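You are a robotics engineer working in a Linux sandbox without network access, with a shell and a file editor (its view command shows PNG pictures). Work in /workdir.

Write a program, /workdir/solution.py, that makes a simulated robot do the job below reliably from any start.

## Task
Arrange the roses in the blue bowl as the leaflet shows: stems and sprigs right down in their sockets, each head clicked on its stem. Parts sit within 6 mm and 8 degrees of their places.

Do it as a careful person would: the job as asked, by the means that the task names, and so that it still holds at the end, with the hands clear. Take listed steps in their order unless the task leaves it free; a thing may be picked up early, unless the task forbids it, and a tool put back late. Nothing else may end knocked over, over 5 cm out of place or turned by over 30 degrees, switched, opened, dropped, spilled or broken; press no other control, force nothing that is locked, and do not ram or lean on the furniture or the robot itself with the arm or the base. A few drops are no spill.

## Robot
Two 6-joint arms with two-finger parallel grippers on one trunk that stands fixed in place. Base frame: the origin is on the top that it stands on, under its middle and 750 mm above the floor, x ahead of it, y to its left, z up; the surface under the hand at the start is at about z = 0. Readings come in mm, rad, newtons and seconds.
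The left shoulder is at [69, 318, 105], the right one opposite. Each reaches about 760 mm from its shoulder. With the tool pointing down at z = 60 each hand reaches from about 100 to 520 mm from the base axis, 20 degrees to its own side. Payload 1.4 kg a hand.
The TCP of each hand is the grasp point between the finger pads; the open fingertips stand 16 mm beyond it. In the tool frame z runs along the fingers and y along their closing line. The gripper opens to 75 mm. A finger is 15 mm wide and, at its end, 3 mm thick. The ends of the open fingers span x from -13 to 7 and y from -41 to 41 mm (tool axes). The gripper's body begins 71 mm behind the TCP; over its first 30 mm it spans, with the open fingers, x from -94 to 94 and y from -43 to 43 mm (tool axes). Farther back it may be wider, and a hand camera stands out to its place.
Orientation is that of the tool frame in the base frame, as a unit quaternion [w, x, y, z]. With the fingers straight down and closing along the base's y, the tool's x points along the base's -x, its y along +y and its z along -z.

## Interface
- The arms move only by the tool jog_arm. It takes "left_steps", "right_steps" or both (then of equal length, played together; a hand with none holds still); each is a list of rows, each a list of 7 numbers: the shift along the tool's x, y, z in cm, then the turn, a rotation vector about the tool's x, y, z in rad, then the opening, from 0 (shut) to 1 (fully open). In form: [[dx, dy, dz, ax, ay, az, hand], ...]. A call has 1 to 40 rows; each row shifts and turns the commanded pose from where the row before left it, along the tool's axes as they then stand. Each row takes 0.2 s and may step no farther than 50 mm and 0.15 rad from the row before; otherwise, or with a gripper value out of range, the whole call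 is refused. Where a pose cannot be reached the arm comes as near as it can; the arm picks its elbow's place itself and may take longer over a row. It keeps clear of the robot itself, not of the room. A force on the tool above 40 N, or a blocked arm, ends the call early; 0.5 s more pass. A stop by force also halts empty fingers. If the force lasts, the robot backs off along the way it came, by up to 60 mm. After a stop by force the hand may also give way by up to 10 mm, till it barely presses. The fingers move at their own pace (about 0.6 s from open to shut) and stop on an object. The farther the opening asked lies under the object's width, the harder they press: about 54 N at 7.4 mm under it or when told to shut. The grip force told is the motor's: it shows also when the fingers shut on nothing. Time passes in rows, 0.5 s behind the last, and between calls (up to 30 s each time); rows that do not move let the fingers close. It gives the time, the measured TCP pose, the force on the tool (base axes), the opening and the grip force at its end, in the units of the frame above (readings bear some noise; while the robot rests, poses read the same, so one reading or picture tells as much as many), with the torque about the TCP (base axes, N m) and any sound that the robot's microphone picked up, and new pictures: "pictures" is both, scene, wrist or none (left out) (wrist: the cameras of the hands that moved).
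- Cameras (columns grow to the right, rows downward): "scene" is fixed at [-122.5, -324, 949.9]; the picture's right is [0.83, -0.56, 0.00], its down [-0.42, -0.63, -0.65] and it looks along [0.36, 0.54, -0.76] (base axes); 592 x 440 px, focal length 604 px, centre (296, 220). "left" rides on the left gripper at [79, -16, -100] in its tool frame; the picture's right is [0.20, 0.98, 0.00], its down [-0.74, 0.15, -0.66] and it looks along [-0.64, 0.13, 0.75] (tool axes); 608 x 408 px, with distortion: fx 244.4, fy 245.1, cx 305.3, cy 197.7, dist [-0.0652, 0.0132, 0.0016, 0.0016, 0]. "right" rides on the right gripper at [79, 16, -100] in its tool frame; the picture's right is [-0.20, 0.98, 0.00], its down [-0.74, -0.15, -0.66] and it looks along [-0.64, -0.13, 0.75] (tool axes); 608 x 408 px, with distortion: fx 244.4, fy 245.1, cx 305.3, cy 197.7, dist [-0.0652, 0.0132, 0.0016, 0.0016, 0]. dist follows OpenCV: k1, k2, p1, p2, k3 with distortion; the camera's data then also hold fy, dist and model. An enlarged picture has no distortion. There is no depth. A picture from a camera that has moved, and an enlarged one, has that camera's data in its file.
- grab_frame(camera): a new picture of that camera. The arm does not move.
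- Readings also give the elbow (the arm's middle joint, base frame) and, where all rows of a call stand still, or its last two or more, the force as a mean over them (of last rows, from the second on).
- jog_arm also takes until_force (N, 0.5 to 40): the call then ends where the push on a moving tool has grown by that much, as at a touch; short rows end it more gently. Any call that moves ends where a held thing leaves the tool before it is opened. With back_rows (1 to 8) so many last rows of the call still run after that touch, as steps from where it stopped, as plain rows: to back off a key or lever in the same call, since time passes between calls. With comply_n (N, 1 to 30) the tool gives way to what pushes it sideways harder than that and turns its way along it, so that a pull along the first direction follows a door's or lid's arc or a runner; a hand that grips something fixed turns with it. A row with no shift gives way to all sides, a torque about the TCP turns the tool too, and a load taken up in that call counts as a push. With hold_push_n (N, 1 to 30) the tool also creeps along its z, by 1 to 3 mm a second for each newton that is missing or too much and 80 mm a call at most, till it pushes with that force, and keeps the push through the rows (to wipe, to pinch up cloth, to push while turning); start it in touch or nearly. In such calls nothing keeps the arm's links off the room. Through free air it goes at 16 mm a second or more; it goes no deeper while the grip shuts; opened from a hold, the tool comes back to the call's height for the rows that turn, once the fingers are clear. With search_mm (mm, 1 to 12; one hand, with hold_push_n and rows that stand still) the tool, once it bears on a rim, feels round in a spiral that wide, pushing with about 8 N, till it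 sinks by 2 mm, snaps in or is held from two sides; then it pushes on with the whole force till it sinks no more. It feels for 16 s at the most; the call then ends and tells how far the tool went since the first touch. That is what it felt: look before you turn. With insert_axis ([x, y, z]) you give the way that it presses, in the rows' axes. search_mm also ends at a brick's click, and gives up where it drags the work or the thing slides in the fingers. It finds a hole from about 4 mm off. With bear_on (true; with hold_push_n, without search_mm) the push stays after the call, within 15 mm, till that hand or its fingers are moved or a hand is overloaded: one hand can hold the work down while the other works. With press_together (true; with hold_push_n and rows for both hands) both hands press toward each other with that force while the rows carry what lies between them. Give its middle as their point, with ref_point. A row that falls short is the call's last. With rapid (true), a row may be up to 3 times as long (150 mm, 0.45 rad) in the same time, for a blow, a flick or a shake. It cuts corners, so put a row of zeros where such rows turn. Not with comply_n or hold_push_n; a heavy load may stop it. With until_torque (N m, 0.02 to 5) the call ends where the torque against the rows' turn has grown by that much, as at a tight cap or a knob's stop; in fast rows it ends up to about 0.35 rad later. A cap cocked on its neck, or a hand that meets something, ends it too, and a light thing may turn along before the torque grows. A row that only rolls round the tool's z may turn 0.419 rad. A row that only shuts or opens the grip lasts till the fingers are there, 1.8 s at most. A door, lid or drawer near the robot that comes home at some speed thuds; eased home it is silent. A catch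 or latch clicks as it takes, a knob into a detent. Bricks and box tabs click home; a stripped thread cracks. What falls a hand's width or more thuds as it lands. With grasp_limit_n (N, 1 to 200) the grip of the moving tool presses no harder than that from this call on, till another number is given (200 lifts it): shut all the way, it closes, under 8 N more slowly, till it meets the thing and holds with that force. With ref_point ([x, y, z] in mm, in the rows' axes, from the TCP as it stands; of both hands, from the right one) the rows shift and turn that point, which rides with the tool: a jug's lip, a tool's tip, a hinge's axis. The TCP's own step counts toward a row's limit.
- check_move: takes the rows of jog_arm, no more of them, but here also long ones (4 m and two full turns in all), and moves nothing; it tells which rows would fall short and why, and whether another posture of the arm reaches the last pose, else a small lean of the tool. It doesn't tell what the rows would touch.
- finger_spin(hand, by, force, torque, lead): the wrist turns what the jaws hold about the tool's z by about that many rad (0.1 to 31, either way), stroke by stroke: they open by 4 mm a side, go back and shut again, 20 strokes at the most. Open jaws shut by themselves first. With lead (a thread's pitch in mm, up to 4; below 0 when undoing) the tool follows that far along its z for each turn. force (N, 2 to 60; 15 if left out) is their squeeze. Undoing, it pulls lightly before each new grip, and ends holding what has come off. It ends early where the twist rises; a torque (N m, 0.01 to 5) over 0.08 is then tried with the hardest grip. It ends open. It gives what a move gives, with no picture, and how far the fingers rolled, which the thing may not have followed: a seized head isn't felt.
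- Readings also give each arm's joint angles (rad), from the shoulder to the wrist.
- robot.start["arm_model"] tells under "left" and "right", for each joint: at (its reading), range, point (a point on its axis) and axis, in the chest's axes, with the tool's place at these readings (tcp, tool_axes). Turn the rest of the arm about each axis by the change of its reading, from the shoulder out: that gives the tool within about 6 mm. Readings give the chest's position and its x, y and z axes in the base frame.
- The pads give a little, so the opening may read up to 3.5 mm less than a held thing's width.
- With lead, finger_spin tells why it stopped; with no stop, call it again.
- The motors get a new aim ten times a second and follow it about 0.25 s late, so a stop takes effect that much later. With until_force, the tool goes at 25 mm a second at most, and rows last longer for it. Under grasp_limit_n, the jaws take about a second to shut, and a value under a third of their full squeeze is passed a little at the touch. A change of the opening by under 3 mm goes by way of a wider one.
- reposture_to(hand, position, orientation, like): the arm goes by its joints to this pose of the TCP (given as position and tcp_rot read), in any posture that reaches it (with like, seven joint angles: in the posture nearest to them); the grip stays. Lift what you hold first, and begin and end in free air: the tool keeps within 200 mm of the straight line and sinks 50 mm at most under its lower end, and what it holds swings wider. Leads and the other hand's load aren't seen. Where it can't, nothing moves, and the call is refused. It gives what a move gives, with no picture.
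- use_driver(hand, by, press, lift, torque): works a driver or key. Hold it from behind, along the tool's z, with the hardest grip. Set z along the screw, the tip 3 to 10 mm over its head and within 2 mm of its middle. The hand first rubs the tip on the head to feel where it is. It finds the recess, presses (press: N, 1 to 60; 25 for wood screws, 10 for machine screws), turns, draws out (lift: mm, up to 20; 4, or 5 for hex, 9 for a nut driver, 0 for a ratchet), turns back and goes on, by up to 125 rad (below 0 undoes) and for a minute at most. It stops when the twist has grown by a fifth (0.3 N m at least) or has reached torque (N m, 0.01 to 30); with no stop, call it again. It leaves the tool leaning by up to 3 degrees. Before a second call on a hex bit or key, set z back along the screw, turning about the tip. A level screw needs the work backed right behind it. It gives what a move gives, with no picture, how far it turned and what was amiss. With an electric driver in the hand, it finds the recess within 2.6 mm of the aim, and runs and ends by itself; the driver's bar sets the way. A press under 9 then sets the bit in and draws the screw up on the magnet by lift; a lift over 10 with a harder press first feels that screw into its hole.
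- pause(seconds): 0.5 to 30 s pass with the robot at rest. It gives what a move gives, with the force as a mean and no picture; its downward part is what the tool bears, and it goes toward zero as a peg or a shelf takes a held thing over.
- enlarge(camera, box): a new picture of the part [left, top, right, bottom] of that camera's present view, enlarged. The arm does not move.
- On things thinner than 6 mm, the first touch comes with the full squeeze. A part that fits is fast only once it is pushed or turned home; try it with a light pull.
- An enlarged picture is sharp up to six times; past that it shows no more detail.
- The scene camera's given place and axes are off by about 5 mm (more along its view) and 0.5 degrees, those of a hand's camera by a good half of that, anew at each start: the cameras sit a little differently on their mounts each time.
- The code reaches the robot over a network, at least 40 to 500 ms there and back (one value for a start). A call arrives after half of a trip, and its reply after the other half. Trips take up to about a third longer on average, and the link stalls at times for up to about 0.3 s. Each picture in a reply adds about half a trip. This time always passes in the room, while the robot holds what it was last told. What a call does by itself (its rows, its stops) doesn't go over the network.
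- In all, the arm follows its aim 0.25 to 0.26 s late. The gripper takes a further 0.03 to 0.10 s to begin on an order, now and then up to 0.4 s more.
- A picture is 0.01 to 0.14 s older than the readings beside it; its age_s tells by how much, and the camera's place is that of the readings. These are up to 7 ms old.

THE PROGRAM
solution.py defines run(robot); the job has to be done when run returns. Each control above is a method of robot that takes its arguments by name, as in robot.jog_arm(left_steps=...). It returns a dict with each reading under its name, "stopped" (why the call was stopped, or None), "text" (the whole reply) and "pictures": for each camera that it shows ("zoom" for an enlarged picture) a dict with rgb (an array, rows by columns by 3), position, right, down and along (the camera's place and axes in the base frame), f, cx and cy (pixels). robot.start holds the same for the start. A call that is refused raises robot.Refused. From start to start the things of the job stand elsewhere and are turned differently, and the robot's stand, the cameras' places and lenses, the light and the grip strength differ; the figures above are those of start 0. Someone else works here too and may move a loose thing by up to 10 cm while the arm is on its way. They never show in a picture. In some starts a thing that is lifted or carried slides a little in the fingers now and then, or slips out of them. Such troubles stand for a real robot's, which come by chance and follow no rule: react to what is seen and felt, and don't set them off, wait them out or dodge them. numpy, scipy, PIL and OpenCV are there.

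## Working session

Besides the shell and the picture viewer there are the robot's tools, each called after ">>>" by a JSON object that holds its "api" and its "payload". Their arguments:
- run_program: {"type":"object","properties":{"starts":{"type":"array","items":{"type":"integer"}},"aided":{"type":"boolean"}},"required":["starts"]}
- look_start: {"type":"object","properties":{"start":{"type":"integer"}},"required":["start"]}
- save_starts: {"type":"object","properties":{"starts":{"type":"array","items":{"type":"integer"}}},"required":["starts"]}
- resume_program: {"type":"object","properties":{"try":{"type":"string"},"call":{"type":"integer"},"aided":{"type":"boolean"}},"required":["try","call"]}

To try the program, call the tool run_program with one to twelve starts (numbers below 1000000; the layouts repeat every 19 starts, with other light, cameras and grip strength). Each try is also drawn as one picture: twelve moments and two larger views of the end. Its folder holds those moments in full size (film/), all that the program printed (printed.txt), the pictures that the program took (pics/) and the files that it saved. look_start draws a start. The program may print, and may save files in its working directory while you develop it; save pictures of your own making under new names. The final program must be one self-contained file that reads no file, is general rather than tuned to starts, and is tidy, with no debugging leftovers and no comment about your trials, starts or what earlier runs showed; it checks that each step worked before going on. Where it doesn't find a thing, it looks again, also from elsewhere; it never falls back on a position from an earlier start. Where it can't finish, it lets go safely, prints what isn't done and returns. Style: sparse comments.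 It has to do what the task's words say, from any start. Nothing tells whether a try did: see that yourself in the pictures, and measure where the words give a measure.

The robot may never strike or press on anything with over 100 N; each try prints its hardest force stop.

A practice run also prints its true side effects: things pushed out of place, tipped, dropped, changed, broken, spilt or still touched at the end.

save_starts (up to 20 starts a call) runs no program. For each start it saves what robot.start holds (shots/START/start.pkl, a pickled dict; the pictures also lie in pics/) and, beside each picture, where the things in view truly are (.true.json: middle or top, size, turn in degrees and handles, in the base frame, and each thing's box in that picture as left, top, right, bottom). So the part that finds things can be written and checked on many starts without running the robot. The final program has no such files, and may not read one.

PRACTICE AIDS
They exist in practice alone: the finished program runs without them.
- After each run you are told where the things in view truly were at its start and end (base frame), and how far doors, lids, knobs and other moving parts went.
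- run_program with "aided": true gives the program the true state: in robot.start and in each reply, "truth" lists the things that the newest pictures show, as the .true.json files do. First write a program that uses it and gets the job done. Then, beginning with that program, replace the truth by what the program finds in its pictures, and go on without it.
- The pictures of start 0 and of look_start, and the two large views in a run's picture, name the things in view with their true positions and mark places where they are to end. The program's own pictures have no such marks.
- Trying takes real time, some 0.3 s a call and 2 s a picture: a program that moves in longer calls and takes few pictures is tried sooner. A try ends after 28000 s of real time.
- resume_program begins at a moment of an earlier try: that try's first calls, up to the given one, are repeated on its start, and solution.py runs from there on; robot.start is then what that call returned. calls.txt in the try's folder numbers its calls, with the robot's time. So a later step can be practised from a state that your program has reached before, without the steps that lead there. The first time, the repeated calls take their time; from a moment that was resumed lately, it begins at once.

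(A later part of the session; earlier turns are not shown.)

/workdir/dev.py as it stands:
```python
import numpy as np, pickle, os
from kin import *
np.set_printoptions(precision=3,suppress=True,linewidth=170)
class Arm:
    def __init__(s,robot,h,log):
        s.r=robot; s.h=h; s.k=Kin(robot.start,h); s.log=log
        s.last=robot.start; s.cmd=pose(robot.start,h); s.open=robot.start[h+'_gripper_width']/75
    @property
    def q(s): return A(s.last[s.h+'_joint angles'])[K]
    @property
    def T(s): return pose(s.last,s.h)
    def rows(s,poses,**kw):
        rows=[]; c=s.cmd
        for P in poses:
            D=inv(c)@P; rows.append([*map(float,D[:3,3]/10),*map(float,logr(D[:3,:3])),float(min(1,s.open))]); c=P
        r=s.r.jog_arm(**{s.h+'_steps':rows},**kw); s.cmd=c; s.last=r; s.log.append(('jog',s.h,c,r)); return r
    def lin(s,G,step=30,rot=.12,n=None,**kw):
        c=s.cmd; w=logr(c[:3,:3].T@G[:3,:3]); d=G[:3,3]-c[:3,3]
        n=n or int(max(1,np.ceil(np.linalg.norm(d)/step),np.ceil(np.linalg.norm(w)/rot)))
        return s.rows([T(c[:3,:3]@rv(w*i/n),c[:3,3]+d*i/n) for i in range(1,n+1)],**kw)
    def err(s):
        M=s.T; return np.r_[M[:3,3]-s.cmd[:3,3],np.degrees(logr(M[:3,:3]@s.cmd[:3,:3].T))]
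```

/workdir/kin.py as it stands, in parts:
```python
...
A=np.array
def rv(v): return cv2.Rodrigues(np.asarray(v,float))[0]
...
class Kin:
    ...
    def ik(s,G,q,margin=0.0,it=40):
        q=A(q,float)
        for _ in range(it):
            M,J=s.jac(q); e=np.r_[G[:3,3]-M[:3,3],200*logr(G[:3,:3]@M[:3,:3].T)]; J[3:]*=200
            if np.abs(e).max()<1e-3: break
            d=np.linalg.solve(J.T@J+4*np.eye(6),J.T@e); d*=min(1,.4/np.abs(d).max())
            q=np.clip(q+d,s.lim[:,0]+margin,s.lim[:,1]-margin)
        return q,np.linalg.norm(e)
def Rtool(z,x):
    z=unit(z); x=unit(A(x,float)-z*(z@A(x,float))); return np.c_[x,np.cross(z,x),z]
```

View /tmp/a.png

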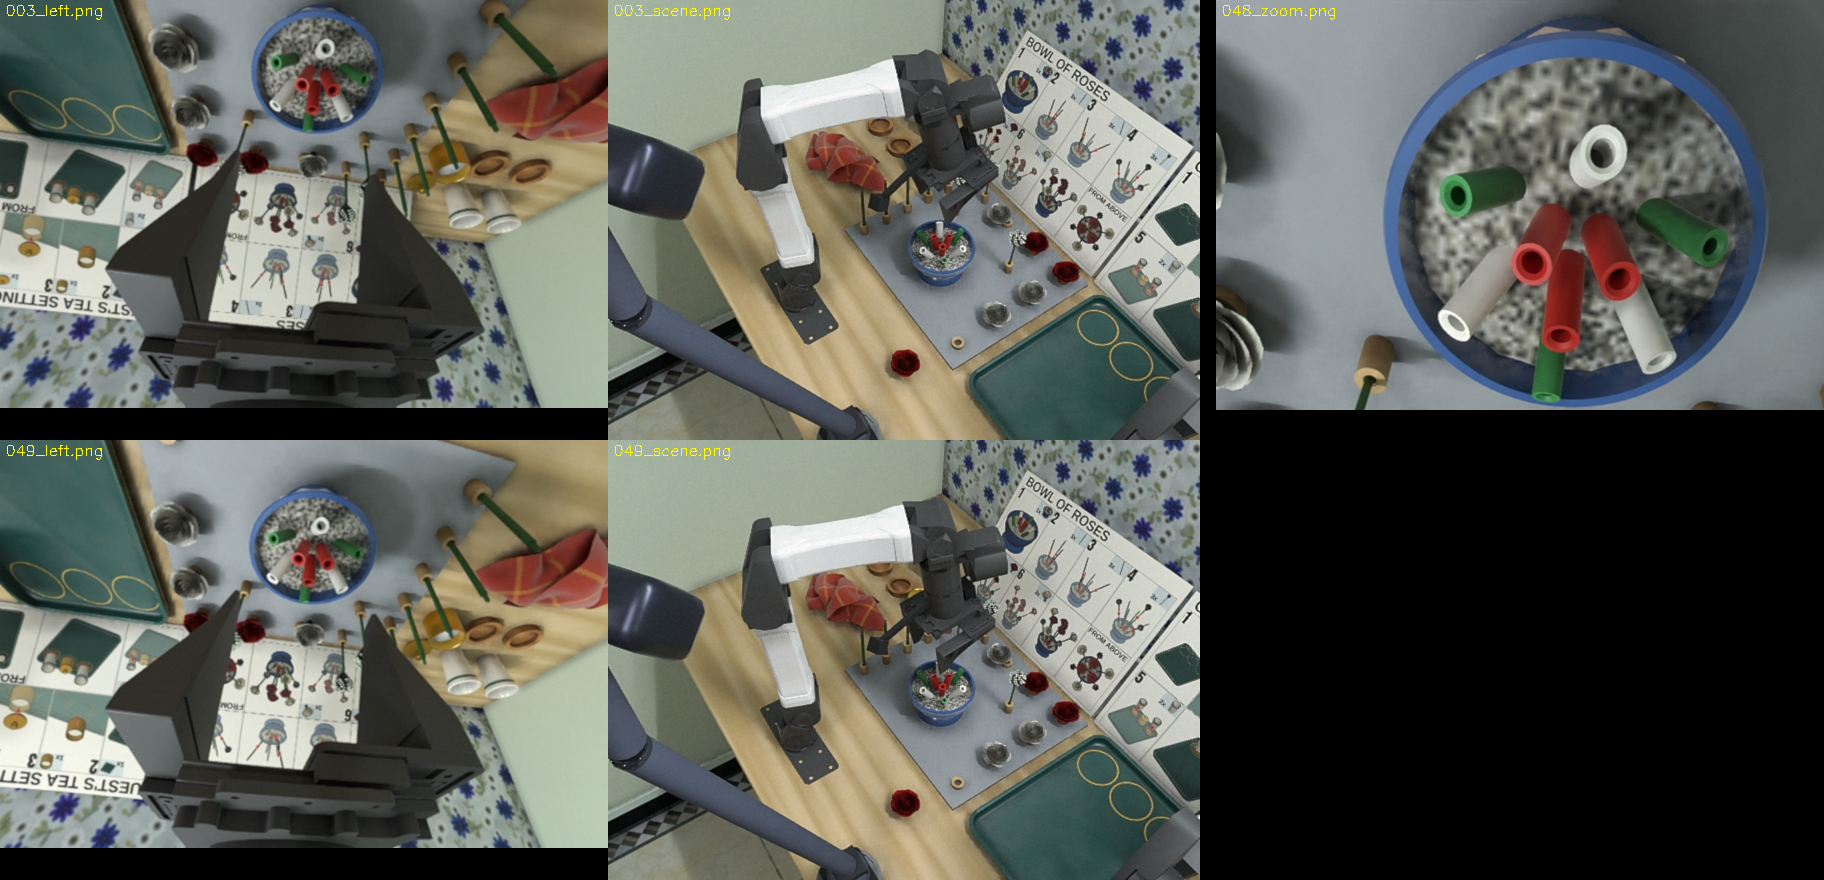

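```bash
cd /workdir; python3 - <<'EOF'
import pickle,numpy as np
from kin import *
d=pickle.load(open('shots/0/start.pkl','rb')); k=Kin(d,'left')
print('min pitch (deg) ; r across')
rs=[100,150,200,250,300,350,400,450,500,550]
print('   ',rs)
for z in (10,30,60,120,160,200,240,280):
    o=[]
    for r in rs:
        ok=[]
        for b in range(-40,91,2):
            B=np.radians(b); q,e=k.ik(T(Rtool((np.sin(B),0,-np.cos(B)),(-np.cos(B),0,-np.sin(B))),(60+r,300,z)),[0,.4,1.5,1,1.57,0],.03)
            if e<.1: ok.append(b)
        o.append((min(ok),max(ok)) if ok else None)
    print(z,o)
EOF
cat >> dev.py <<'EOF'
def Rb(b,phi,roll=0,side=0):
    b,phi,roll,side=np.radians([b,phi,roll,side])
    R=rv([0,0,phi])@Rtool((np.sin(b),0,-np.cos(b)),(-np.cos(b),0,-np.sin(b)))
    return R@rv([side,0,0])@rv([0,0,roll])
def proj(p,P):
    d=A(P,float)-p['position']; z=d@p['along']; x=d@p['right']/z; y=d@p['down']/z
    if 'dist' in p:
        k1,k2,p1,p2,_=p['dist']; r=x*x+y*y; g=1+k1*r+k2*r*r
        x,y=x*g+2*p1*x*y+p2*(r+2*x*x),y*g+p1*(r+2*y*y)+2*p2*x*y
    return np.stack([p['cx']+p['f']*x,p['cy']+p.get('fy',p['f'])*y],-1)
def box(p,P,rad):
    u,v=proj(p,P); s=p['f']*rad/((A(P)-p['position'])@p['along']); H,W=p['rgb'].shape[:2]
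    w=min(s*W/H,W/2-1); s=w*H/W; u=np.clip(u,w,W-w); v=np.clip(v,s,H-s)
    return [float(u-w),float(v-s),float(u+w),float(v+s)]
EOF
cat > solution.py <<'EOF'
import sys,os,time
sys.path.insert(0,'/workdir')
from dev import *
def run(robot):
    t0=time.time()
    log=[]; L=Arm(robot,'left',log); R=Arm(robot,'right',log); out=[]
    st=[t['centre'] for t in robot.start['truth'] if t['name']=='rose stem']
    B=A([min(s[0] for s in st)+75,st[0][1]-155,75.])
    def go(a,p,b,phi,roll=0,side=0,look=None):
        G=T(Rb(b,phi,roll,side),p); q,e=a.k.ik(G,a.q,.03)
        if e>1: print('unreach',p,b,phi,e); return
        r=a.lin(G,pictures='wrist' if look else 'none'); print(p,a.err(),a.q,r['stopped'],r['clock'])
        if look:
            pic=r['pictures'][a.h]; zs=[]
            for P,rad in look:
                zs.append(robot.enlarge(camera=a.h,box=box(pic,P,rad))['pictures']['zoom'])
            out.append((a.h,r,zs))
    sc=robot.start['pictures']['scene']
    out.append(('scene',robot.start,[robot.enlarge(camera='scene',box=box(sc,B,70))['pictures']['zoom']]))
    go(L,L.cmd[:3,3]+[0,0,130],20,65)
    lk=[(B,80)]
    for d,b,phi,roll,side in [((0,0,150),20,-20,0,0),((-20,0,130),15,-20,0,0),((0,0,130),30,-20,0,0),((0,0,130),30,-50,0,0),((0,0,130),30,15,0,0),((40,0,130),15,-20,0,0),
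        ((20,60,130),20,-20,0,-25),((20,-60,130),20,-20,0,25),((0,0,130),20,-20,45,0),((0,0,130),20,-20,-45,0),((-70,20,130),45,-20,0,0),((70,-20,160),18,-20,0,0),((0,0,150),20,-20,0,0)]:
        go(L,B+d,b,phi,roll,side,lk)
    go(L,B+[0,150,200],30,10)
    go(R,A([380,-290,240]),30,0)
    for d,b,phi in [((-30,-240,130),40,80),((-30,-240,90),50,80),((40,-240,130),40,95),((-100,-200,130),40,60),((-30,-150,150),25,75)]:
        go(R,B+d,b,phi,look=lk)
    go(R,B+[-30,-270,40],55,70,look=lk+[(B+[96,-152,-45],35),(B+[105,-80,30],35),(B+[105,-80,-30],35),(B+[13,-152,-45],35)])
    pickle.dump((B,out,log[-1]),open('log.pkl','wb'))
    print('real',t0,time.time())
EOF
```

```text
min pitch (deg) ; r across
    [100, 150, 200, 250, 300, 350, 400, 450, 500, 550]
10 [(-40, 38), (-40, 48), (-40, 50), (-36, 56), (-28, 64), (-20, 76), (-12, 80), (-2, 84), (8, 88), (20, 90)]
30 [(-40, 40), (-40, 50), (-40, 56), (-32, 60), (-26, 68), (-18, 80), (-10, 82), (0, 86), (10, 90), (22, 90)]
60 [(-40, 42), (-40, 54), (-34, 66), (-26, 66), (-20, 72), (-12, 84), (-6, 86), (2, 90), (12, 90), (24, 90)]
120 [(-12, 52), (-16, 60), (-16, 72), (-12, 80), (-8, 84), (-2, 90), (4, 90), (10, 90), (20, 90), (30, 90)]
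160 [(10, 58), (0, 66), (-2, 78), (-2, 90), (0, 90), (4, 90), (10, 90), (16, 90), (24, 90), (34, 90)]
200 [(26, 66), (14, 74), (10, 84), (8, 90), (10, 90), (12, 90), (16, 90), (22, 90), (30, 90), (40, 90)]
240 [(38, 74), (26, 82), (20, 90), (18, 90), (18, 90), (20, 90), (24, 90), (30, 90), (36, 90), (46, 90)]
280 [(46, 82), (36, 90), (30, 90), (28, 90), (26, 90), (28, 90), (32, 90), (36, 90), (44, 90), (52, 90)]
```

>>> {"api": "run_program", "payload": {"starts": [0,1,6,13], "aided": true}}

```text
start 0: the program ran to its end; ended at 44 s after 46 calls; force stops 0; side effects: none; picture: runs/004_start0/film.png
truly, at the start (base frame, mm): rose stem middle [242.0, 361.0, 69.0], turned -90.0 degrees; rose stem middle [294.0, 361.0, 69.0], turned -90.0 degrees; green sprig middle [497.0, 292.0, 68.0], turned -90.0 degrees; rose stem middle [346.0, 361.0, 69.0], turned -90.0 degrees; rose stem middle [398.0, 361.0, 69.0], turned -90.0 degrees; green sprig middle [427.0, 301.0, 68.0], turned -93.0 degrees; rose stem middle [450.0, 361.0, 69.0], turned -90.0 degrees; rose stem middle [502.0, 361.0, 69.0], turned -90.0 degrees; green sprig middle [422.0, 126.0, 68.0], turned -90.0 degrees; red rose head middle [146.0, 67.0, 22.0], turned -57.0 degrees; white rose head middle [330.0, 54.0, 30.0], turned -50.0 degrees; red rose head middle [496.0, 54.0, 30.0], turned -10.0 degrees; white rose head middle [413.0, 54.0, 30.0], turned 30.0 degrees; red rose head middle [496.0, 137.0, 30.0], turned 70.0 degrees; white rose head middle [484.0, 233.0, 30.0], turned 68.0 degrees; red cloth napkin middle [305.0, 558.0, 20.0], its own corners [[343.0, 545.0, 1.0], [339.0, 443.0, 1.0], [367.0, 500.0, 24.0], [301.0, 664.0, 1.0]], 20% lying open
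truly, at the end (base frame, mm): rose stem middle [242.0, 361.0, 69.0], turned -90.0 degrees; rose stem middle [294.0, 361.0, 69.0], turned -90.0 degrees; green sprig middle [497.0, 292.0, 68.0], turned -90.0 degrees; rose stem middle [346.0, 361.0, 69.0], turned -90.0 degrees; rose stem middle [398.0, 361.0, 69.0], turned -90.0 degrees; green sprig middle [427.0, 301.0, 68.0], turned -93.0 degrees; rose stem middle [450.0, 361.0, 69.0], turned -90.0 degrees; rose stem middle [502.0, 361.0, 69.0], turned -90.0 degrees; green sprig middle [422.0, 126.0, 68.0], turned -90.0 degrees; red rose head middle [146.0, 67.0, 22.0], turned -57.0 degrees; white rose head middle [330.0, 54.0, 30.0], turned -50.0 degrees; red rose head middle [496.0, 54.0, 30.0], turned -10.0 degrees; white rose head middle [413.0, 54.0, 30.0], turned 30.0 degrees; red rose head middle [496.0, 137.0, 30.0], turned 70.0 degrees; white rose head middle [484.0, 233.0, 30.0], turned 68.0 degrees; green tea tray middle [372.0, -134.0, 10.0], turned -90.0 degrees
9  0.262  1.072  1.466  1.543 -0.063] None 2.7
[317. 206. 225.] [-1.9    0.5   -1.2   -0.165  0.263 -0.039] [ 0.349 -0.082  1.499  1.377  1.566  0.   ] None 6.3
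[297. 206. 205.] [ 2.    -0.8   -1.2   -0.04  -0.167 -0.214] [ 0.379 -0.087  1.58   1.384  1.578  0.024] None 7.2
[317. 206. 205.] [-0.3   -1.6   -0.2   -0.096  0.252  0.054] [ 0.356 -0.262  1.772  1.112  1.573  0.009] None 8.5
[317. 206. 205.] [-0.8    0.3   -1.1    0.22  -0.136  0.118] [ 0.258 -0.222  1.735  1.187  1.285 -0.546] None 10.2
[317. 206. 205.] [ 0.3    0.6   -1.3   -0.379 -0.084 -0.236] [ 0.454 -0.206  1.719  1.211  1.899  0.642] None 12.9
[357. 206. 205.] [ 0.2    0.5    0.2    0.093 -0.29   0.397] [ 0.307  0.12   1.363  1.391  1.566 -0.035] None 14.8
[337. 266. 205.] [-0.6    0.6    0.    -0.282  0.049 -0.055] [ 0.374 -0.105  1.66   1.248  2.011  0.026] None 16.2
[337. 146. 205.] [-2.3    2.2    0.     0.3    0.261  0.341] [ 0.279  0.054  1.501  1.272  1.117 -0.068] None 18.5
[317. 206. 205.] [-0.1    0.    -0.3   -0.302  0.135  0.142] [ 0.473 -0.143  1.651  1.288  1.607 -0.665] None 20.8
[317. 206. 205.] [ 0.4    0.5   -1.     0.081  0.033 -0.36 ] [ 0.223 -0.143  1.655  1.285  1.527  0.661] None 24.3
[247. 226. 205.] [-1.4   -0.3   -0.2   -0.137  0.169  0.244] [ 0.405 -0.773  2.122  1.009  1.611  0.044] None 26.5
[387. 186. 235.] [-1.8    1.7   -1.     0.107  0.108  0.303] [ 0.333  0.26   1.073  1.496  1.571 -0.01 ] None 28.2
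[317. 206. 225.] [ 1.3    1.9   -0.6    0.057  0.338  0.108] [ 0.342 -0.07   1.485  1.382  1.567 -0.005] None 29.5
[317. 356. 275.] [-1.6    2.2   -2.4    0.181  0.323  0.753] [-0.227 -0.187  1.415  1.396  1.555 -0.038] None 31.3
[ 380 -290  240] [-1.4    0.2    0.1    0.111  0.344  0.03 ] [ 0.035 -0.049  1.443  1.229  1.585  0.031] None 32.9
[287. -34. 205.] [ 0.8   -3.    -1.1   -0.24   0.101 -0.415] [ 0.728 -0.073  1.672  0.963  1.166 -0.538] None 35.9
[287. -34. 165.] [-1.     0.    -0.6   -0.47   0.023  0.053] [ 0.682 -0.199  2.019  0.595  1.049 -0.513] None 36.9
[357. -34. 205.] [-2.2    0.1    2.7    0.338 -0.105  0.305] [ 0.569  0.264  1.26   1.246  0.96  -0.977] None 38.2
[217.   6. 205.] [-0.9   -2.2   -1.1   -0.349  0.375 -0.002] [ 1.108 -0.168  1.77   0.85   1.606  0.047] None 40.1
[287.  56. 225.] [-0.5    1.4   -1.9    0.015 -0.187  0.062] [ 0.984  0.48   0.831  1.412  1.438 -0.297] None 41.7
[287. -64. 115.] [-0.9    0.1   -0.3   -0.383  0.29  -0.186] [ 0.614 -0.353  2.393  0.244  1.087 -0.38 ] None 43.7
real 1797970457.347321 1797970531.103848

start 1: the program ran to its end; ended at 54 s after 43 calls; force stops 0; side effects: none; picture: runs/004_start1/film.png
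truly, at the start (base frame, mm): rose stem middle [242.0, 411.0, 69.0], turned -90.0 degrees; rose stem middle [294.0, 411.0, 69.0], turned -90.0 degrees; green sprig middle [497.0, 342.0, 68.0], turned -90.0 degrees; rose stem middle [346.0, 411.0, 69.0], turned -90.0 degrees; rose stem middle [398.0, 411.0, 69.0], turned -90.0 degrees; green sprig middle [427.0, 349.0, 68.0], turned -90.0 degrees; rose stem middle [450.0, 411.0, 69.0], turned -90.0 degrees; rose stem middle [502.0, 411.0, 69.0], turned -90.0 degrees; green sprig middle [422.0, 176.0, 68.0], turned -90.0 degrees; red rose head middle [156.0, 151.0, 22.0], turned 162.0 degrees; white rose head middle [330.0, 104.0, 30.0], turned -50.0 degrees; red rose head middle [496.0, 104.0, 30.0], turned -10.0 degrees; white rose head middle [413.0, 104.0, 30.0], turned 30.0 degrees; red rose head middle [496.0, 187.0, 30.0], turned 70.0 degrees; white rose head middle [482.0, 285.0, 30.0], turned 11.0 degrees; red cloth napkin middle [305.0, 608.0, 20.0], its own corners [[343.0, 595.0, 1.0], [339.0, 493.0, 1.0], [367.0, 550.0, 24.0], [301.0, 714.0, 1.0]], 20% lying open
truly, at the end (base frame, mm): rose stem middle [242.0, 411.0, 69.0], turned -90.0 degrees; rose stem middle [294.0, 411.0, 69.0], turned -90.0 degrees; green sprig middle [497.0, 342.0, 68.0], turned -90.0 degrees; rose stem middle [346.0, 411.0, 69.0], turned -90.0 degrees; rose stem middle [398.0, 411.0, 69.0], turned -90.0 degrees; green sprig middle [427.0, 349.0, 68.0], turned -90.0 degrees; rose stem middle [450.0, 411.0, 69.0], turned -90.0 degrees; rose stem middle [502.0, 411.0, 69.0], turned -90.0 degrees; green sprig middle [422.0, 176.0, 68.0], turned -90.0 degrees; red rose head middle [156.0, 151.0, 22.0], turned 162.0 degrees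; white rose head middle [330.0, 104.0, 30.0], turned -50.0 degrees; red rose head middle [496.0, 104.0, 30.0], turned -10.0 degrees; white rose head middle [413.0, 104.0, 30.0], turned 30.0 degrees; red rose head middle [496.0, 187.0, 30.0], turned 70.0 degrees; white rose head middle [482.0, 285.0, 30.0], turned 11.0 degrees; green tea tray middle [372.0, -84.0, 10.0], turned -90.0 degrees
unreach [159.7 541.7 266.3] 20 65 18.395829456135726
[317. 256. 225.] [-2.7   -0.1   -1.1   -0.237  0.39  -0.173] [ 0.155 -0.126  1.538  1.393  1.499 -0.185] None 3.6
[297. 256. 205.] [ 0.7   -0.5   -1.7   -0.371  0.007 -0.149] [ 0.182 -0.14   1.625  1.396  1.522 -0.162] None 5.1
[317. 256. 205.] [-0.6   -0.9   -0.3    0.337  0.287 -0.191] [ 0.141 -0.302  1.796  1.141  1.47  -0.187] None 7.3
[317. 256. 205.] [-0.7   -0.3   -0.9    0.214 -0.411  0.123] [ 0.047 -0.234  1.735  1.26   1.199 -0.754] None 9.6
[317. 256. 205.] [ 0.3   -0.1    0.1   -0.295 -0.326  0.02 ] [ 0.253 -0.284  1.778  1.173  1.817  0.456] None 12.9
[357. 256. 205.] [-0.1    0.     0.2    0.008 -0.291  0.139] [ 0.148  0.077  1.408  1.393  1.52  -0.192] None 15.6
[337. 316. 205.] [-0.8   -0.1   -0.1   -0.011  0.258 -0.077] [ 0.19  -0.175  1.726  1.18   1.948 -0.161] None 17.8
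[337. 196. 205.] [-0.5    0.6    0.3    0.317 -0.263  0.226] [ 0.119  0.042  1.506  1.353  1.073 -0.244] None 20.8
[317. 256. 205.] [-1.1    0.    -0.3   -0.136  0.58   0.045] [ 0.279 -0.208  1.703  1.307  1.541 -0.85 ] None 23.7
[317. 256. 205.] [ 0.6    0.1    0.3    0.309 -0.018 -0.206] [ 0.024 -0.159  1.662  1.309  1.463  0.473] None 27.8
[247. 276. 205.] [-0.8    0.9    0.6   -0.034 -0.108  0.18 ] [-0.061 -0.792  2.115  1.073  1.286 -0.295] None 30.8
[387. 236. 235.] [-1.4   -0.2    0.1   -0.181 -0.089 -0.32 ] [ 0.188  0.208  1.134  1.487  1.517 -0.157] None 33.1
[317. 256. 225.] [-0.8   -0.6   -0.6    0.076  0.105 -0.219] [ 0.162 -0.12   1.532  1.389  1.508 -0.18 ] None 35.1
[317. 406. 275.] [ 0.4    0.8   -0.9   -0.076  0.219 -0.039] [-0.435 -0.119  1.353  1.403  1.443 -0.227] None 37.7
[ 380 -290  240] [-0.5   -0.8   -1.7    0.221  0.455  0.059] [ 0.031 -0.047  1.45   1.222  1.583  0.03 ] None 39.5
[287.  16. 205.] [ 0.    -1.7   -0.1   -0.306 -0.095 -0.583] [ 0.85   0.051  1.55   0.918  1.241 -0.429] None 42.7
[287.  16. 165.] [ 0.7    0.7   -1.1   -0.41  -0.134 -0.193] [ 0.81  -0.073  1.925  0.515  1.14  -0.408] None 44.5
[357.  16. 205.] [-1.4   -0.2    1.1    0.161 -0.182  0.021] [ 0.677  0.37   1.129  1.203  1.007 -0.852] None 46.4
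[217.  56. 205.] [ 1.5    0.2   -1.6   -0.241  0.482 -0.116] [1.175 0.014 1.607 0.833 1.649 0.101] None 49.0
unreach [287. 106. 225.] 25 75 15.259495973415058
[287. -14. 115.] [ 0.1   -0.4   -0.4   -0.266  0.123 -0.246] [ 0.766 -0.222  2.314  0.145  1.206 -0.272] None 51.4
real 1797970457.7023947 1797970537.732711

start 6: the program ran to its end; ended at 53 s after 45 calls; force stops 0; side effects: none; picture: runs/004_start6/film.png
truly, at the start (base frame, mm): rose stem middle [192.0, 411.0, 69.0], turned -90.0 degrees; rose stem middle [244.0, 411.0, 69.0], turned -90.0 degrees; green sprig middle [447.0, 342.0, 68.0], turned -90.0 degrees; rose stem middle [296.0, 411.0, 69.0], turned -90.0 degrees; rose stem middle [348.0, 411.0, 69.0], turned -90.0 degrees; green sprig middle [375.0, 352.0, 68.0], turned -86.0 degrees; rose stem middle [400.0, 411.0, 69.0], turned -90.0 degrees; rose stem middle [452.0, 411.0, 69.0], turned -90.0 degrees; green sprig middle [372.0, 176.0, 68.0], turned -90.0 degrees; red rose head middle [71.0, 89.0, 22.0], turned -87.0 degrees; white rose head middle [280.0, 104.0, 30.0], turned -50.0 degrees; red rose head middle [446.0, 104.0, 30.0], turned -10.0 degrees; white rose head middle [363.0, 104.0, 30.0], turned 30.0 degrees; red rose head middle [446.0, 187.0, 30.0], turned 70.0 degrees; white rose head middle [446.0, 270.0, 30.0], turned 110.0 degrees; red cloth napkin middle [255.0, 608.0, 20.0], its own corners [[293.0, 595.0, 1.0], [289.0, 493.0, 1.0], [317.0, 550.0, 24.0], [251.0, 714.0, 1.0]], 20% lying open
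truly, at the end (base frame, mm): rose stem middle [192.0, 411.0, 69.0], turned -90.0 degrees; rose stem middle [244.0, 411.0, 69.0], turned -90.0 degrees; green sprig middle [447.0, 342.0, 68.0], turned -90.0 degrees; rose stem middle [296.0, 411.0, 69.0], turned -90.0 degrees; rose stem middle [348.0, 411.0, 69.0], turned -90.0 degrees; green sprig middle [375.0, 352.0, 68.0], turned -86.0 degrees; rose stem middle [400.0, 411.0, 69.0], turned -90.0 degrees; rose stem middle [452.0, 411.0, 69.0], turned -90.0 degrees; green sprig middle [372.0, 176.0, 68.0], turned -90.0 degrees; red rose head middle [71.0, 89.0, 22.0], turned -87.0 degrees; white rose head middle [280.0, 104.0, 30.0], turned -50.0 degrees; red rose head middle [446.0, 104.0, 30.0], turned -10.0 degrees; white rose head middle [363.0, 104.0, 30.0], turned 30.0 degrees; red rose head middle [446.0, 187.0, 30.0], turned 70.0 degrees; white rose head middle [446.0, 270.0, 30.0], turned 110.0 degrees; green tea tray middle [322.0, -84.0, 10.0], turned -90.0 degrees
 [161.1 543.5 255.6] 20 65 2.4311666006638517
[267. 256. 225.] [-1.8   -0.2   -1.5    0.037  0.227  0.111] [ 0.202 -0.298  1.67   1.429  1.522 -0.138] None 3.3
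[247. 256. 205.] [ 3.    -0.5    0.9   -0.006 -0.058 -0.329] [ 0.23  -0.305  1.742  1.445  1.539 -0.119] None 4.8
[267. 256. 205.] [ 0.3   -0.3    1.     0.369  0.17   0.061] [ 0.182 -0.476  1.892  1.211  1.494 -0.148] None 6.6
[267. 256. 205.] [ 0.5    0.4   -1.5    0.373  0.069  0.367] [ 0.058 -0.405  1.847  1.323  1.206 -0.74 ] None 8.8
[267. 256. 205.] [ 0.4    0.2   -1.6   -0.13   0.172 -0.389] [ 0.323 -0.443  1.878  1.26   1.845  0.517] None 12.1
[307. 256. 205.] [-0.3   -0.6   -1.3    0.149 -0.316 -0.07 ] [ 0.18  -0.11   1.6    1.391  1.529 -0.164] None 14.5
[287. 316. 205.] [ 0.8    0.2    1.2    0.29   0.356 -0.243] [ 0.237 -0.339  1.838  1.251  1.969 -0.119] None 16.6
[287. 196. 205.] [ 0.1    0.2   -1.4    0.187  0.079  0.007] [ 0.143 -0.141  1.689  1.347  1.077 -0.222] None 19.4
[267. 256. 205.] [-0.7    0.    -0.1   -0.166  0.165  0.261] [ 0.358 -0.382  1.82   1.354  1.573 -0.773] None 22.2
[267. 256. 205.] [ 1.4    0.2   -0.2    0.443 -0.104 -0.178] [ 0.031 -0.339  1.794  1.353  1.47   0.48 ] None 26.3
[197. 276. 205.] [ 1.7    0.5    1.     0.069 -0.386  0.116] [-0.098 -0.955  2.122  1.232  1.264 -0.323] None 29.1
[337. 236. 235.] [-0.7    2.2   -1.2   -0.358  0.076  0.236] [ 0.211  0.009  1.363  1.456  1.524 -0.124] None 31.4
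[267. 256. 225.] [-0.3   -0.1   -0.8    0.24   0.077  0.154] [ 0.202 -0.293  1.663  1.429  1.525 -0.136] None 33.2
[267. 406. 275.] [ 0.3   -0.1   -2.3    0.365  0.258  0.079] [-0.536 -0.274  1.473  1.449  1.4   -0.318] None 35.7
[ 380 -290  240] [-0.6   -0.6   -1.5   -0.     0.344 -0.   ] [ 0.035 -0.049  1.45   1.222  1.588  0.031] None 37.5
[237.  16. 205.] [-0.6   -0.6   -1.3   -0.737  0.297 -0.361] [ 0.981 -0.063  1.67   0.89   1.312 -0.323] None 40.6
[237.  16. 165.] [ 1.8    1.1    0.5   -0.361  0.043 -0.204] [ 0.939 -0.202  2.037  0.492  1.23  -0.305] None 42.2
[307.  16. 205.] [-3.8   -0.4    1.4   -0.541  0.023 -0.153] [ 0.775  0.192  1.361  1.105  1.058 -0.752] None 44.0
[167.  56. 205.] [-0.7   -1.2    0.     0.539  0.13   0.265] [ 1.333 -0.061  1.679  0.84   1.747  0.222] None 46.6
[237. 106. 225.] [-0.4   -3.3   -3.9   -1.155  0.419 -0.089] [ 1.147  0.618  0.611  1.503  1.503 -0.147] None 48.7
[237. -14. 115.] [ 0.4    1.1    2.4    0.319  0.096 -0.399] [ 0.92  -0.37   2.417  0.152  1.328 -0.169] None 51.0
real 1797970457.5970314 1797970539.2526722

start 13: the program ran to its end; ended at 52 s after 46 calls; force stops 0; side effects: none; picture: runs/004_start13/film.png
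truly, at the start (base frame, mm): rose stem middle [192.0, 361.0, 69.0], turned -90.0 degrees; rose stem middle [244.0, 361.0, 69.0], turned -90.0 degrees; green sprig middle [447.0, 292.0, 68.0], turned -90.0 degrees; rose stem middle [296.0, 361.0, 69.0], turned -90.0 degrees; rose stem middle [348.0, 361.0, 69.0], turned -90.0 degrees; green sprig middle [377.0, 299.0, 68.0], turned -90.0 degrees; rose stem middle [400.0, 361.0, 69.0], turned -90.0 degrees; rose stem middle [452.0, 361.0, 69.0], turned -90.0 degrees; green sprig middle [372.0, 126.0, 68.0], turned -90.0 degrees; red rose head middle [124.0, 99.0, 22.0], turned 178.0 degrees; white rose head middle [280.0, 54.0, 30.0], turned -50.0 degrees; red rose head middle [446.0, 54.0, 30.0], turned -10.0 degrees; white rose head middle [363.0, 54.0, 30.0], turned 30.0 degrees; red rose head middle [446.0, 137.0, 30.0], turned 70.0 degrees; white rose head middle [446.0, 220.0, 30.0], turned 110.0 degrees; red cloth napkin middle [255.0, 558.0, 20.0], its own corners [[293.0, 545.0, 1.0], [289.0, 443.0, 1.0], [317.0, 500.0, 24.0], [251.0, 664.0, 1.0]], 20% lying open
truly, at the end (base frame, mm): rose stem middle [192.0, 361.0, 69.0], turned -90.0 degrees; rose stem middle [244.0, 361.0, 69.0], turned -90.0 degrees; green sprig middle [447.0, 292.0, 68.0], turned -90.0 degrees; rose stem middle [296.0, 361.0, 69.0], turned -90.0 degrees; rose stem middle [348.0, 361.0, 69.0], turned -90.0 degrees; green sprig middle [377.0, 299.0, 68.0], turned -90.0 degrees; rose stem middle [400.0, 361.0, 69.0], turned -90.0 degrees; rose stem middle [452.0, 361.0, 69.0], turned -90.0 degrees; green sprig middle [372.0, 126.0, 68.0], turned -90.0 degrees; red rose head middle [124.0, 99.0, 22.0], turned 178.0 degrees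; white rose head middle [280.0, 54.0, 30.0], turned -50.0 degrees; red rose head middle [446.0, 54.0, 30.0], turned -10.0 degrees; white rose head middle [363.0, 54.0, 30.0], turned 30.0 degrees; red rose head middle [446.0, 137.0, 30.0], turned 70.0 degrees; white rose head middle [446.0, 220.0, 30.0], turned 110.0 degrees; green tea tray middle [322.0, -134.0, 10.0], turned -90.0 degrees
511] [-1.196  0.255  1.077  1.459  1.541 -0.065] None 2.9
[267. 206. 225.] [-2.2    0.7    0.5   -0.113  0.139  0.206] [ 0.431 -0.246  1.627  1.415  1.597  0.08 ] None 6.6
[247. 206. 205.] [ 2.1   -2.2    1.3   -0.313 -0.234 -0.017] [ 0.468 -0.248  1.7    1.424  1.599  0.117] None 7.8
[267. 206. 205.] [-1.    -1.1    0.9   -0.254  0.167  0.138] [ 0.449 -0.428  1.869  1.182  1.618  0.093] None 9.5
[267. 206. 205.] [ 0.8    0.1    0.2    0.153 -0.471  0.283] [ 0.326 -0.398  1.85   1.223  1.316 -0.482] None 11.5
[267. 206. 205.] [ 0.1   -0.1   -0.4   -0.127 -0.304 -0.171] [ 0.574 -0.349  1.812  1.304  1.95   0.761] None 14.6
[307. 206. 205.] [ 0.6   -0.9   -0.1    0.066 -0.532  0.271] [ 0.37  -0.059  1.55   1.382  1.583  0.023] None 16.8
[287. 266. 205.] [ 0.     0.5    2.    -0.229  0.288 -0.123] [ 0.457 -0.255  1.766  1.333  2.035  0.113] None 18.6
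[287. 146. 205.] [-1.6    0.8    1.     0.315  0.233  0.233] [ 0.339 -0.129  1.677  1.251  1.136 -0.007] None 21.3
[267. 206. 205.] [ 0.2    0.8    0.2   -0.179  0.591  0.296] [ 0.578 -0.291  1.759  1.34   1.642 -0.56 ] None 23.9
[267. 206. 205.] [ 0.    -0.4    0.1    0.182 -0.032 -0.112] [ 0.286 -0.316  1.78   1.33   1.552  0.723] None 27.9
[197. 226. 205.] [-0.8    0.2    1.1   -0.414  0.37   0.985] [ 0.679 -0.908  2.122  1.176  1.806  0.257] None 30.4
[337. 186. 235.] [-0.1    1.2    0.    -0.008 -0.101  0.069] [0.387 0.07  1.297 1.459 1.583 0.038] None 32.5
[267. 206. 225.] [-0.6    0.4    0.9    0.25   0.553 -0.082] [ 0.431 -0.232  1.613  1.424  1.597  0.075] None 34.2
[267. 356. 275.] [-0.3    0.8   -0.6    0.404  0.15  -0.034] [-0.288 -0.342  1.51   1.454  1.52  -0.103] None 36.4
[ 380 -290  240] [1.    0.7   0.    0.081 0.344 0.14 ] [ 0.038 -0.04   1.438  1.227  1.587  0.031] None 38.1
[237. -34. 205.] [ 1.1   -4.    -2.8   -0.62   0.447 -0.566] [ 0.857 -0.211  1.798  0.941  1.243 -0.421] None 41.2
[237. -34. 165.] [ 1.3    0.1   -1.1   -0.544  0.025 -0.131] [ 0.812 -0.347  2.14   0.576  1.14  -0.405] None 42.6
[307. -34. 205.] [-2.3   -1.6   -1.6   -0.103  0.008  0.18 ] [ 0.653  0.077  1.499  1.145  0.998 -0.883] None 44.4
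[167.   6. 205.] [ 0.9   -0.9   -0.7    0.2   -0.145  0.056] [ 1.285 -0.236  1.826  0.862  1.721  0.182] None 46.6
[237.  56. 225.] [-0.4   -1.    -0.3   -0.005 -0.344  0.027] [ 1.094  0.337  1.037  1.339  1.484 -0.199] None 48.5
[237. -64. 115.] [-1.5    0.2   -0.9   -0.249  0.006 -0.047] [ 0.768 -0.543  2.51   0.271  1.208 -0.276] None 50.6
real 1797970457.327422 1797970542.7463834
```

```bash
cd /workdir; python3 - <<'EOF'
import pickle,cv2,numpy as np
from dev import *
B,out,_=pickle.load(open('runs/004_start0/log.pkl','rb'))
ims=[]
for h,r,zs in out:
    for z in zs[:1]:
        im=z['rgb'][:408,:592,::-1].copy(); u,v=proj(z,B); cv2.circle(im,(int(u),int(v)),6,(0,255,255),2); ims.append(cv2.resize(im,None,fx=.6,fy=.6,interpolation=cv2.INTER_AREA))
ims=ims[:20]
cv2.imwrite('/tmp/a.png',np.vstack([np.hstack(ims[i:i+5]) for i in range(0,20,5)]))
h,r,zs=out[-1]
ims=[r['pictures'][h]['rgb']]+[z['rgb'] for z in zs]
cv2.imwrite('/tmp/b.png',np.vstack([np.hstack(ims[i:i+3]) for i in range(0,6,3)])[::-1,::-1,::-1])
EOF
```

```text
Traceback (most recent call last):
  File "<stdin>", line 12, in <module>
ValueError: all the input array dimensions except for the concatenation axis must match exactly, but along dimension 0, the array at index 0 has size 408 and the array at index 1 has size 410
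```

View /tmp/a.png

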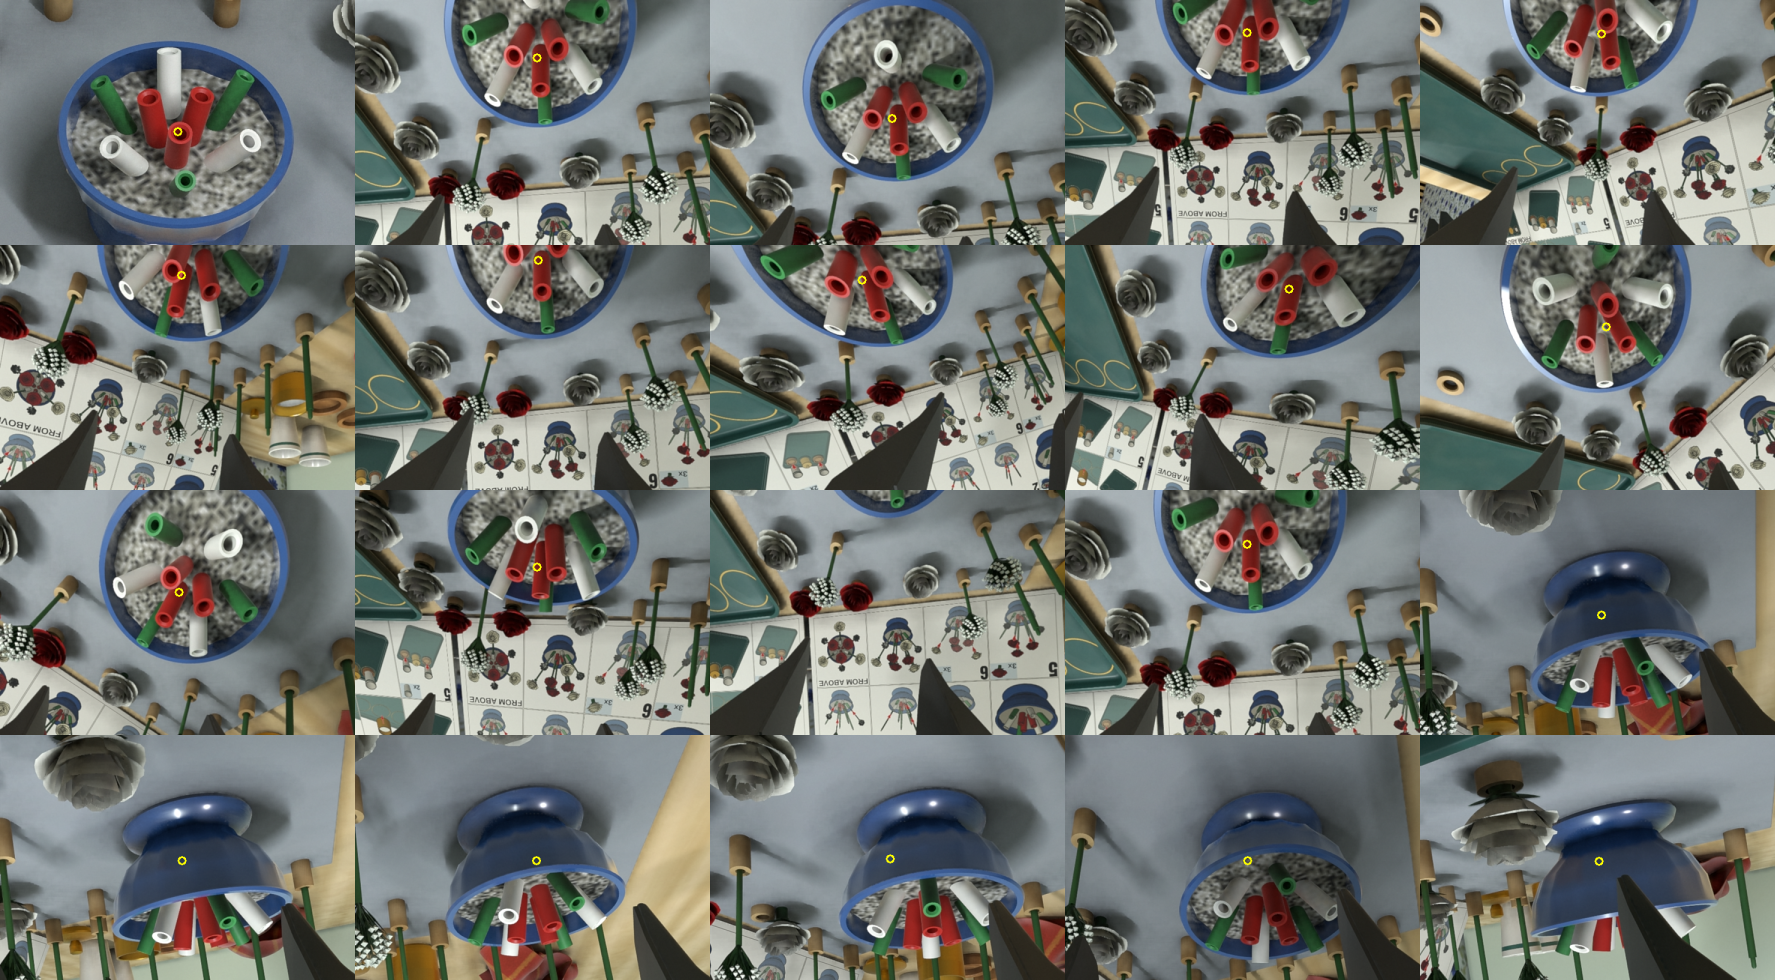

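View /tmp/b.png

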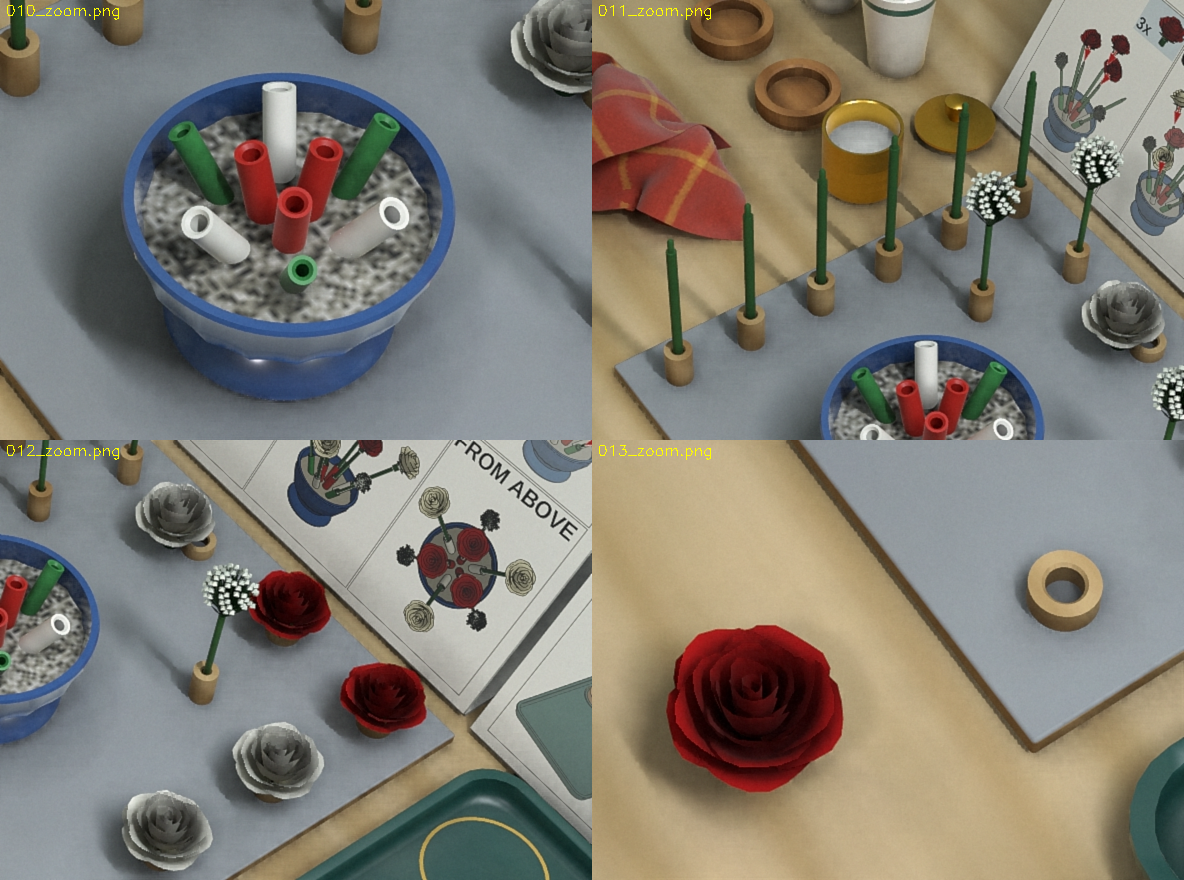

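```bash
cd /workdir; python3 - <<'EOF'
import pickle,cv2,numpy as np
from dev import *
B,out,_=pickle.load(open('runs/004_start0/log.pkl','rb'))
h,r,zs=out[-1]
ims=[r['pictures'][h]['rgb']]+[z['rgb'][:408] for z in zs]
print([ (z['rgb'].shape,z['f'],z['cx'],z['cy']) for z in zs])
cv2.imwrite('/tmp/b.png',np.vstack([np.hstack(ims[i:i+3]) for i in range(0,6,3)])[::-1,::-1,::-1])
EOF
```

```text
[((410, 608, 3), 936.9, 81.8, 415.1), ((410, 608, 3), 1588.2, 715.3, 728.5), ((410, 608, 3), 2072.4, 513.1, 376.8), ((410, 608, 3), 2013.8, 568.0, 711.6), ((410, 608, 3), 1377.2, 302.9, 779.8)]
```

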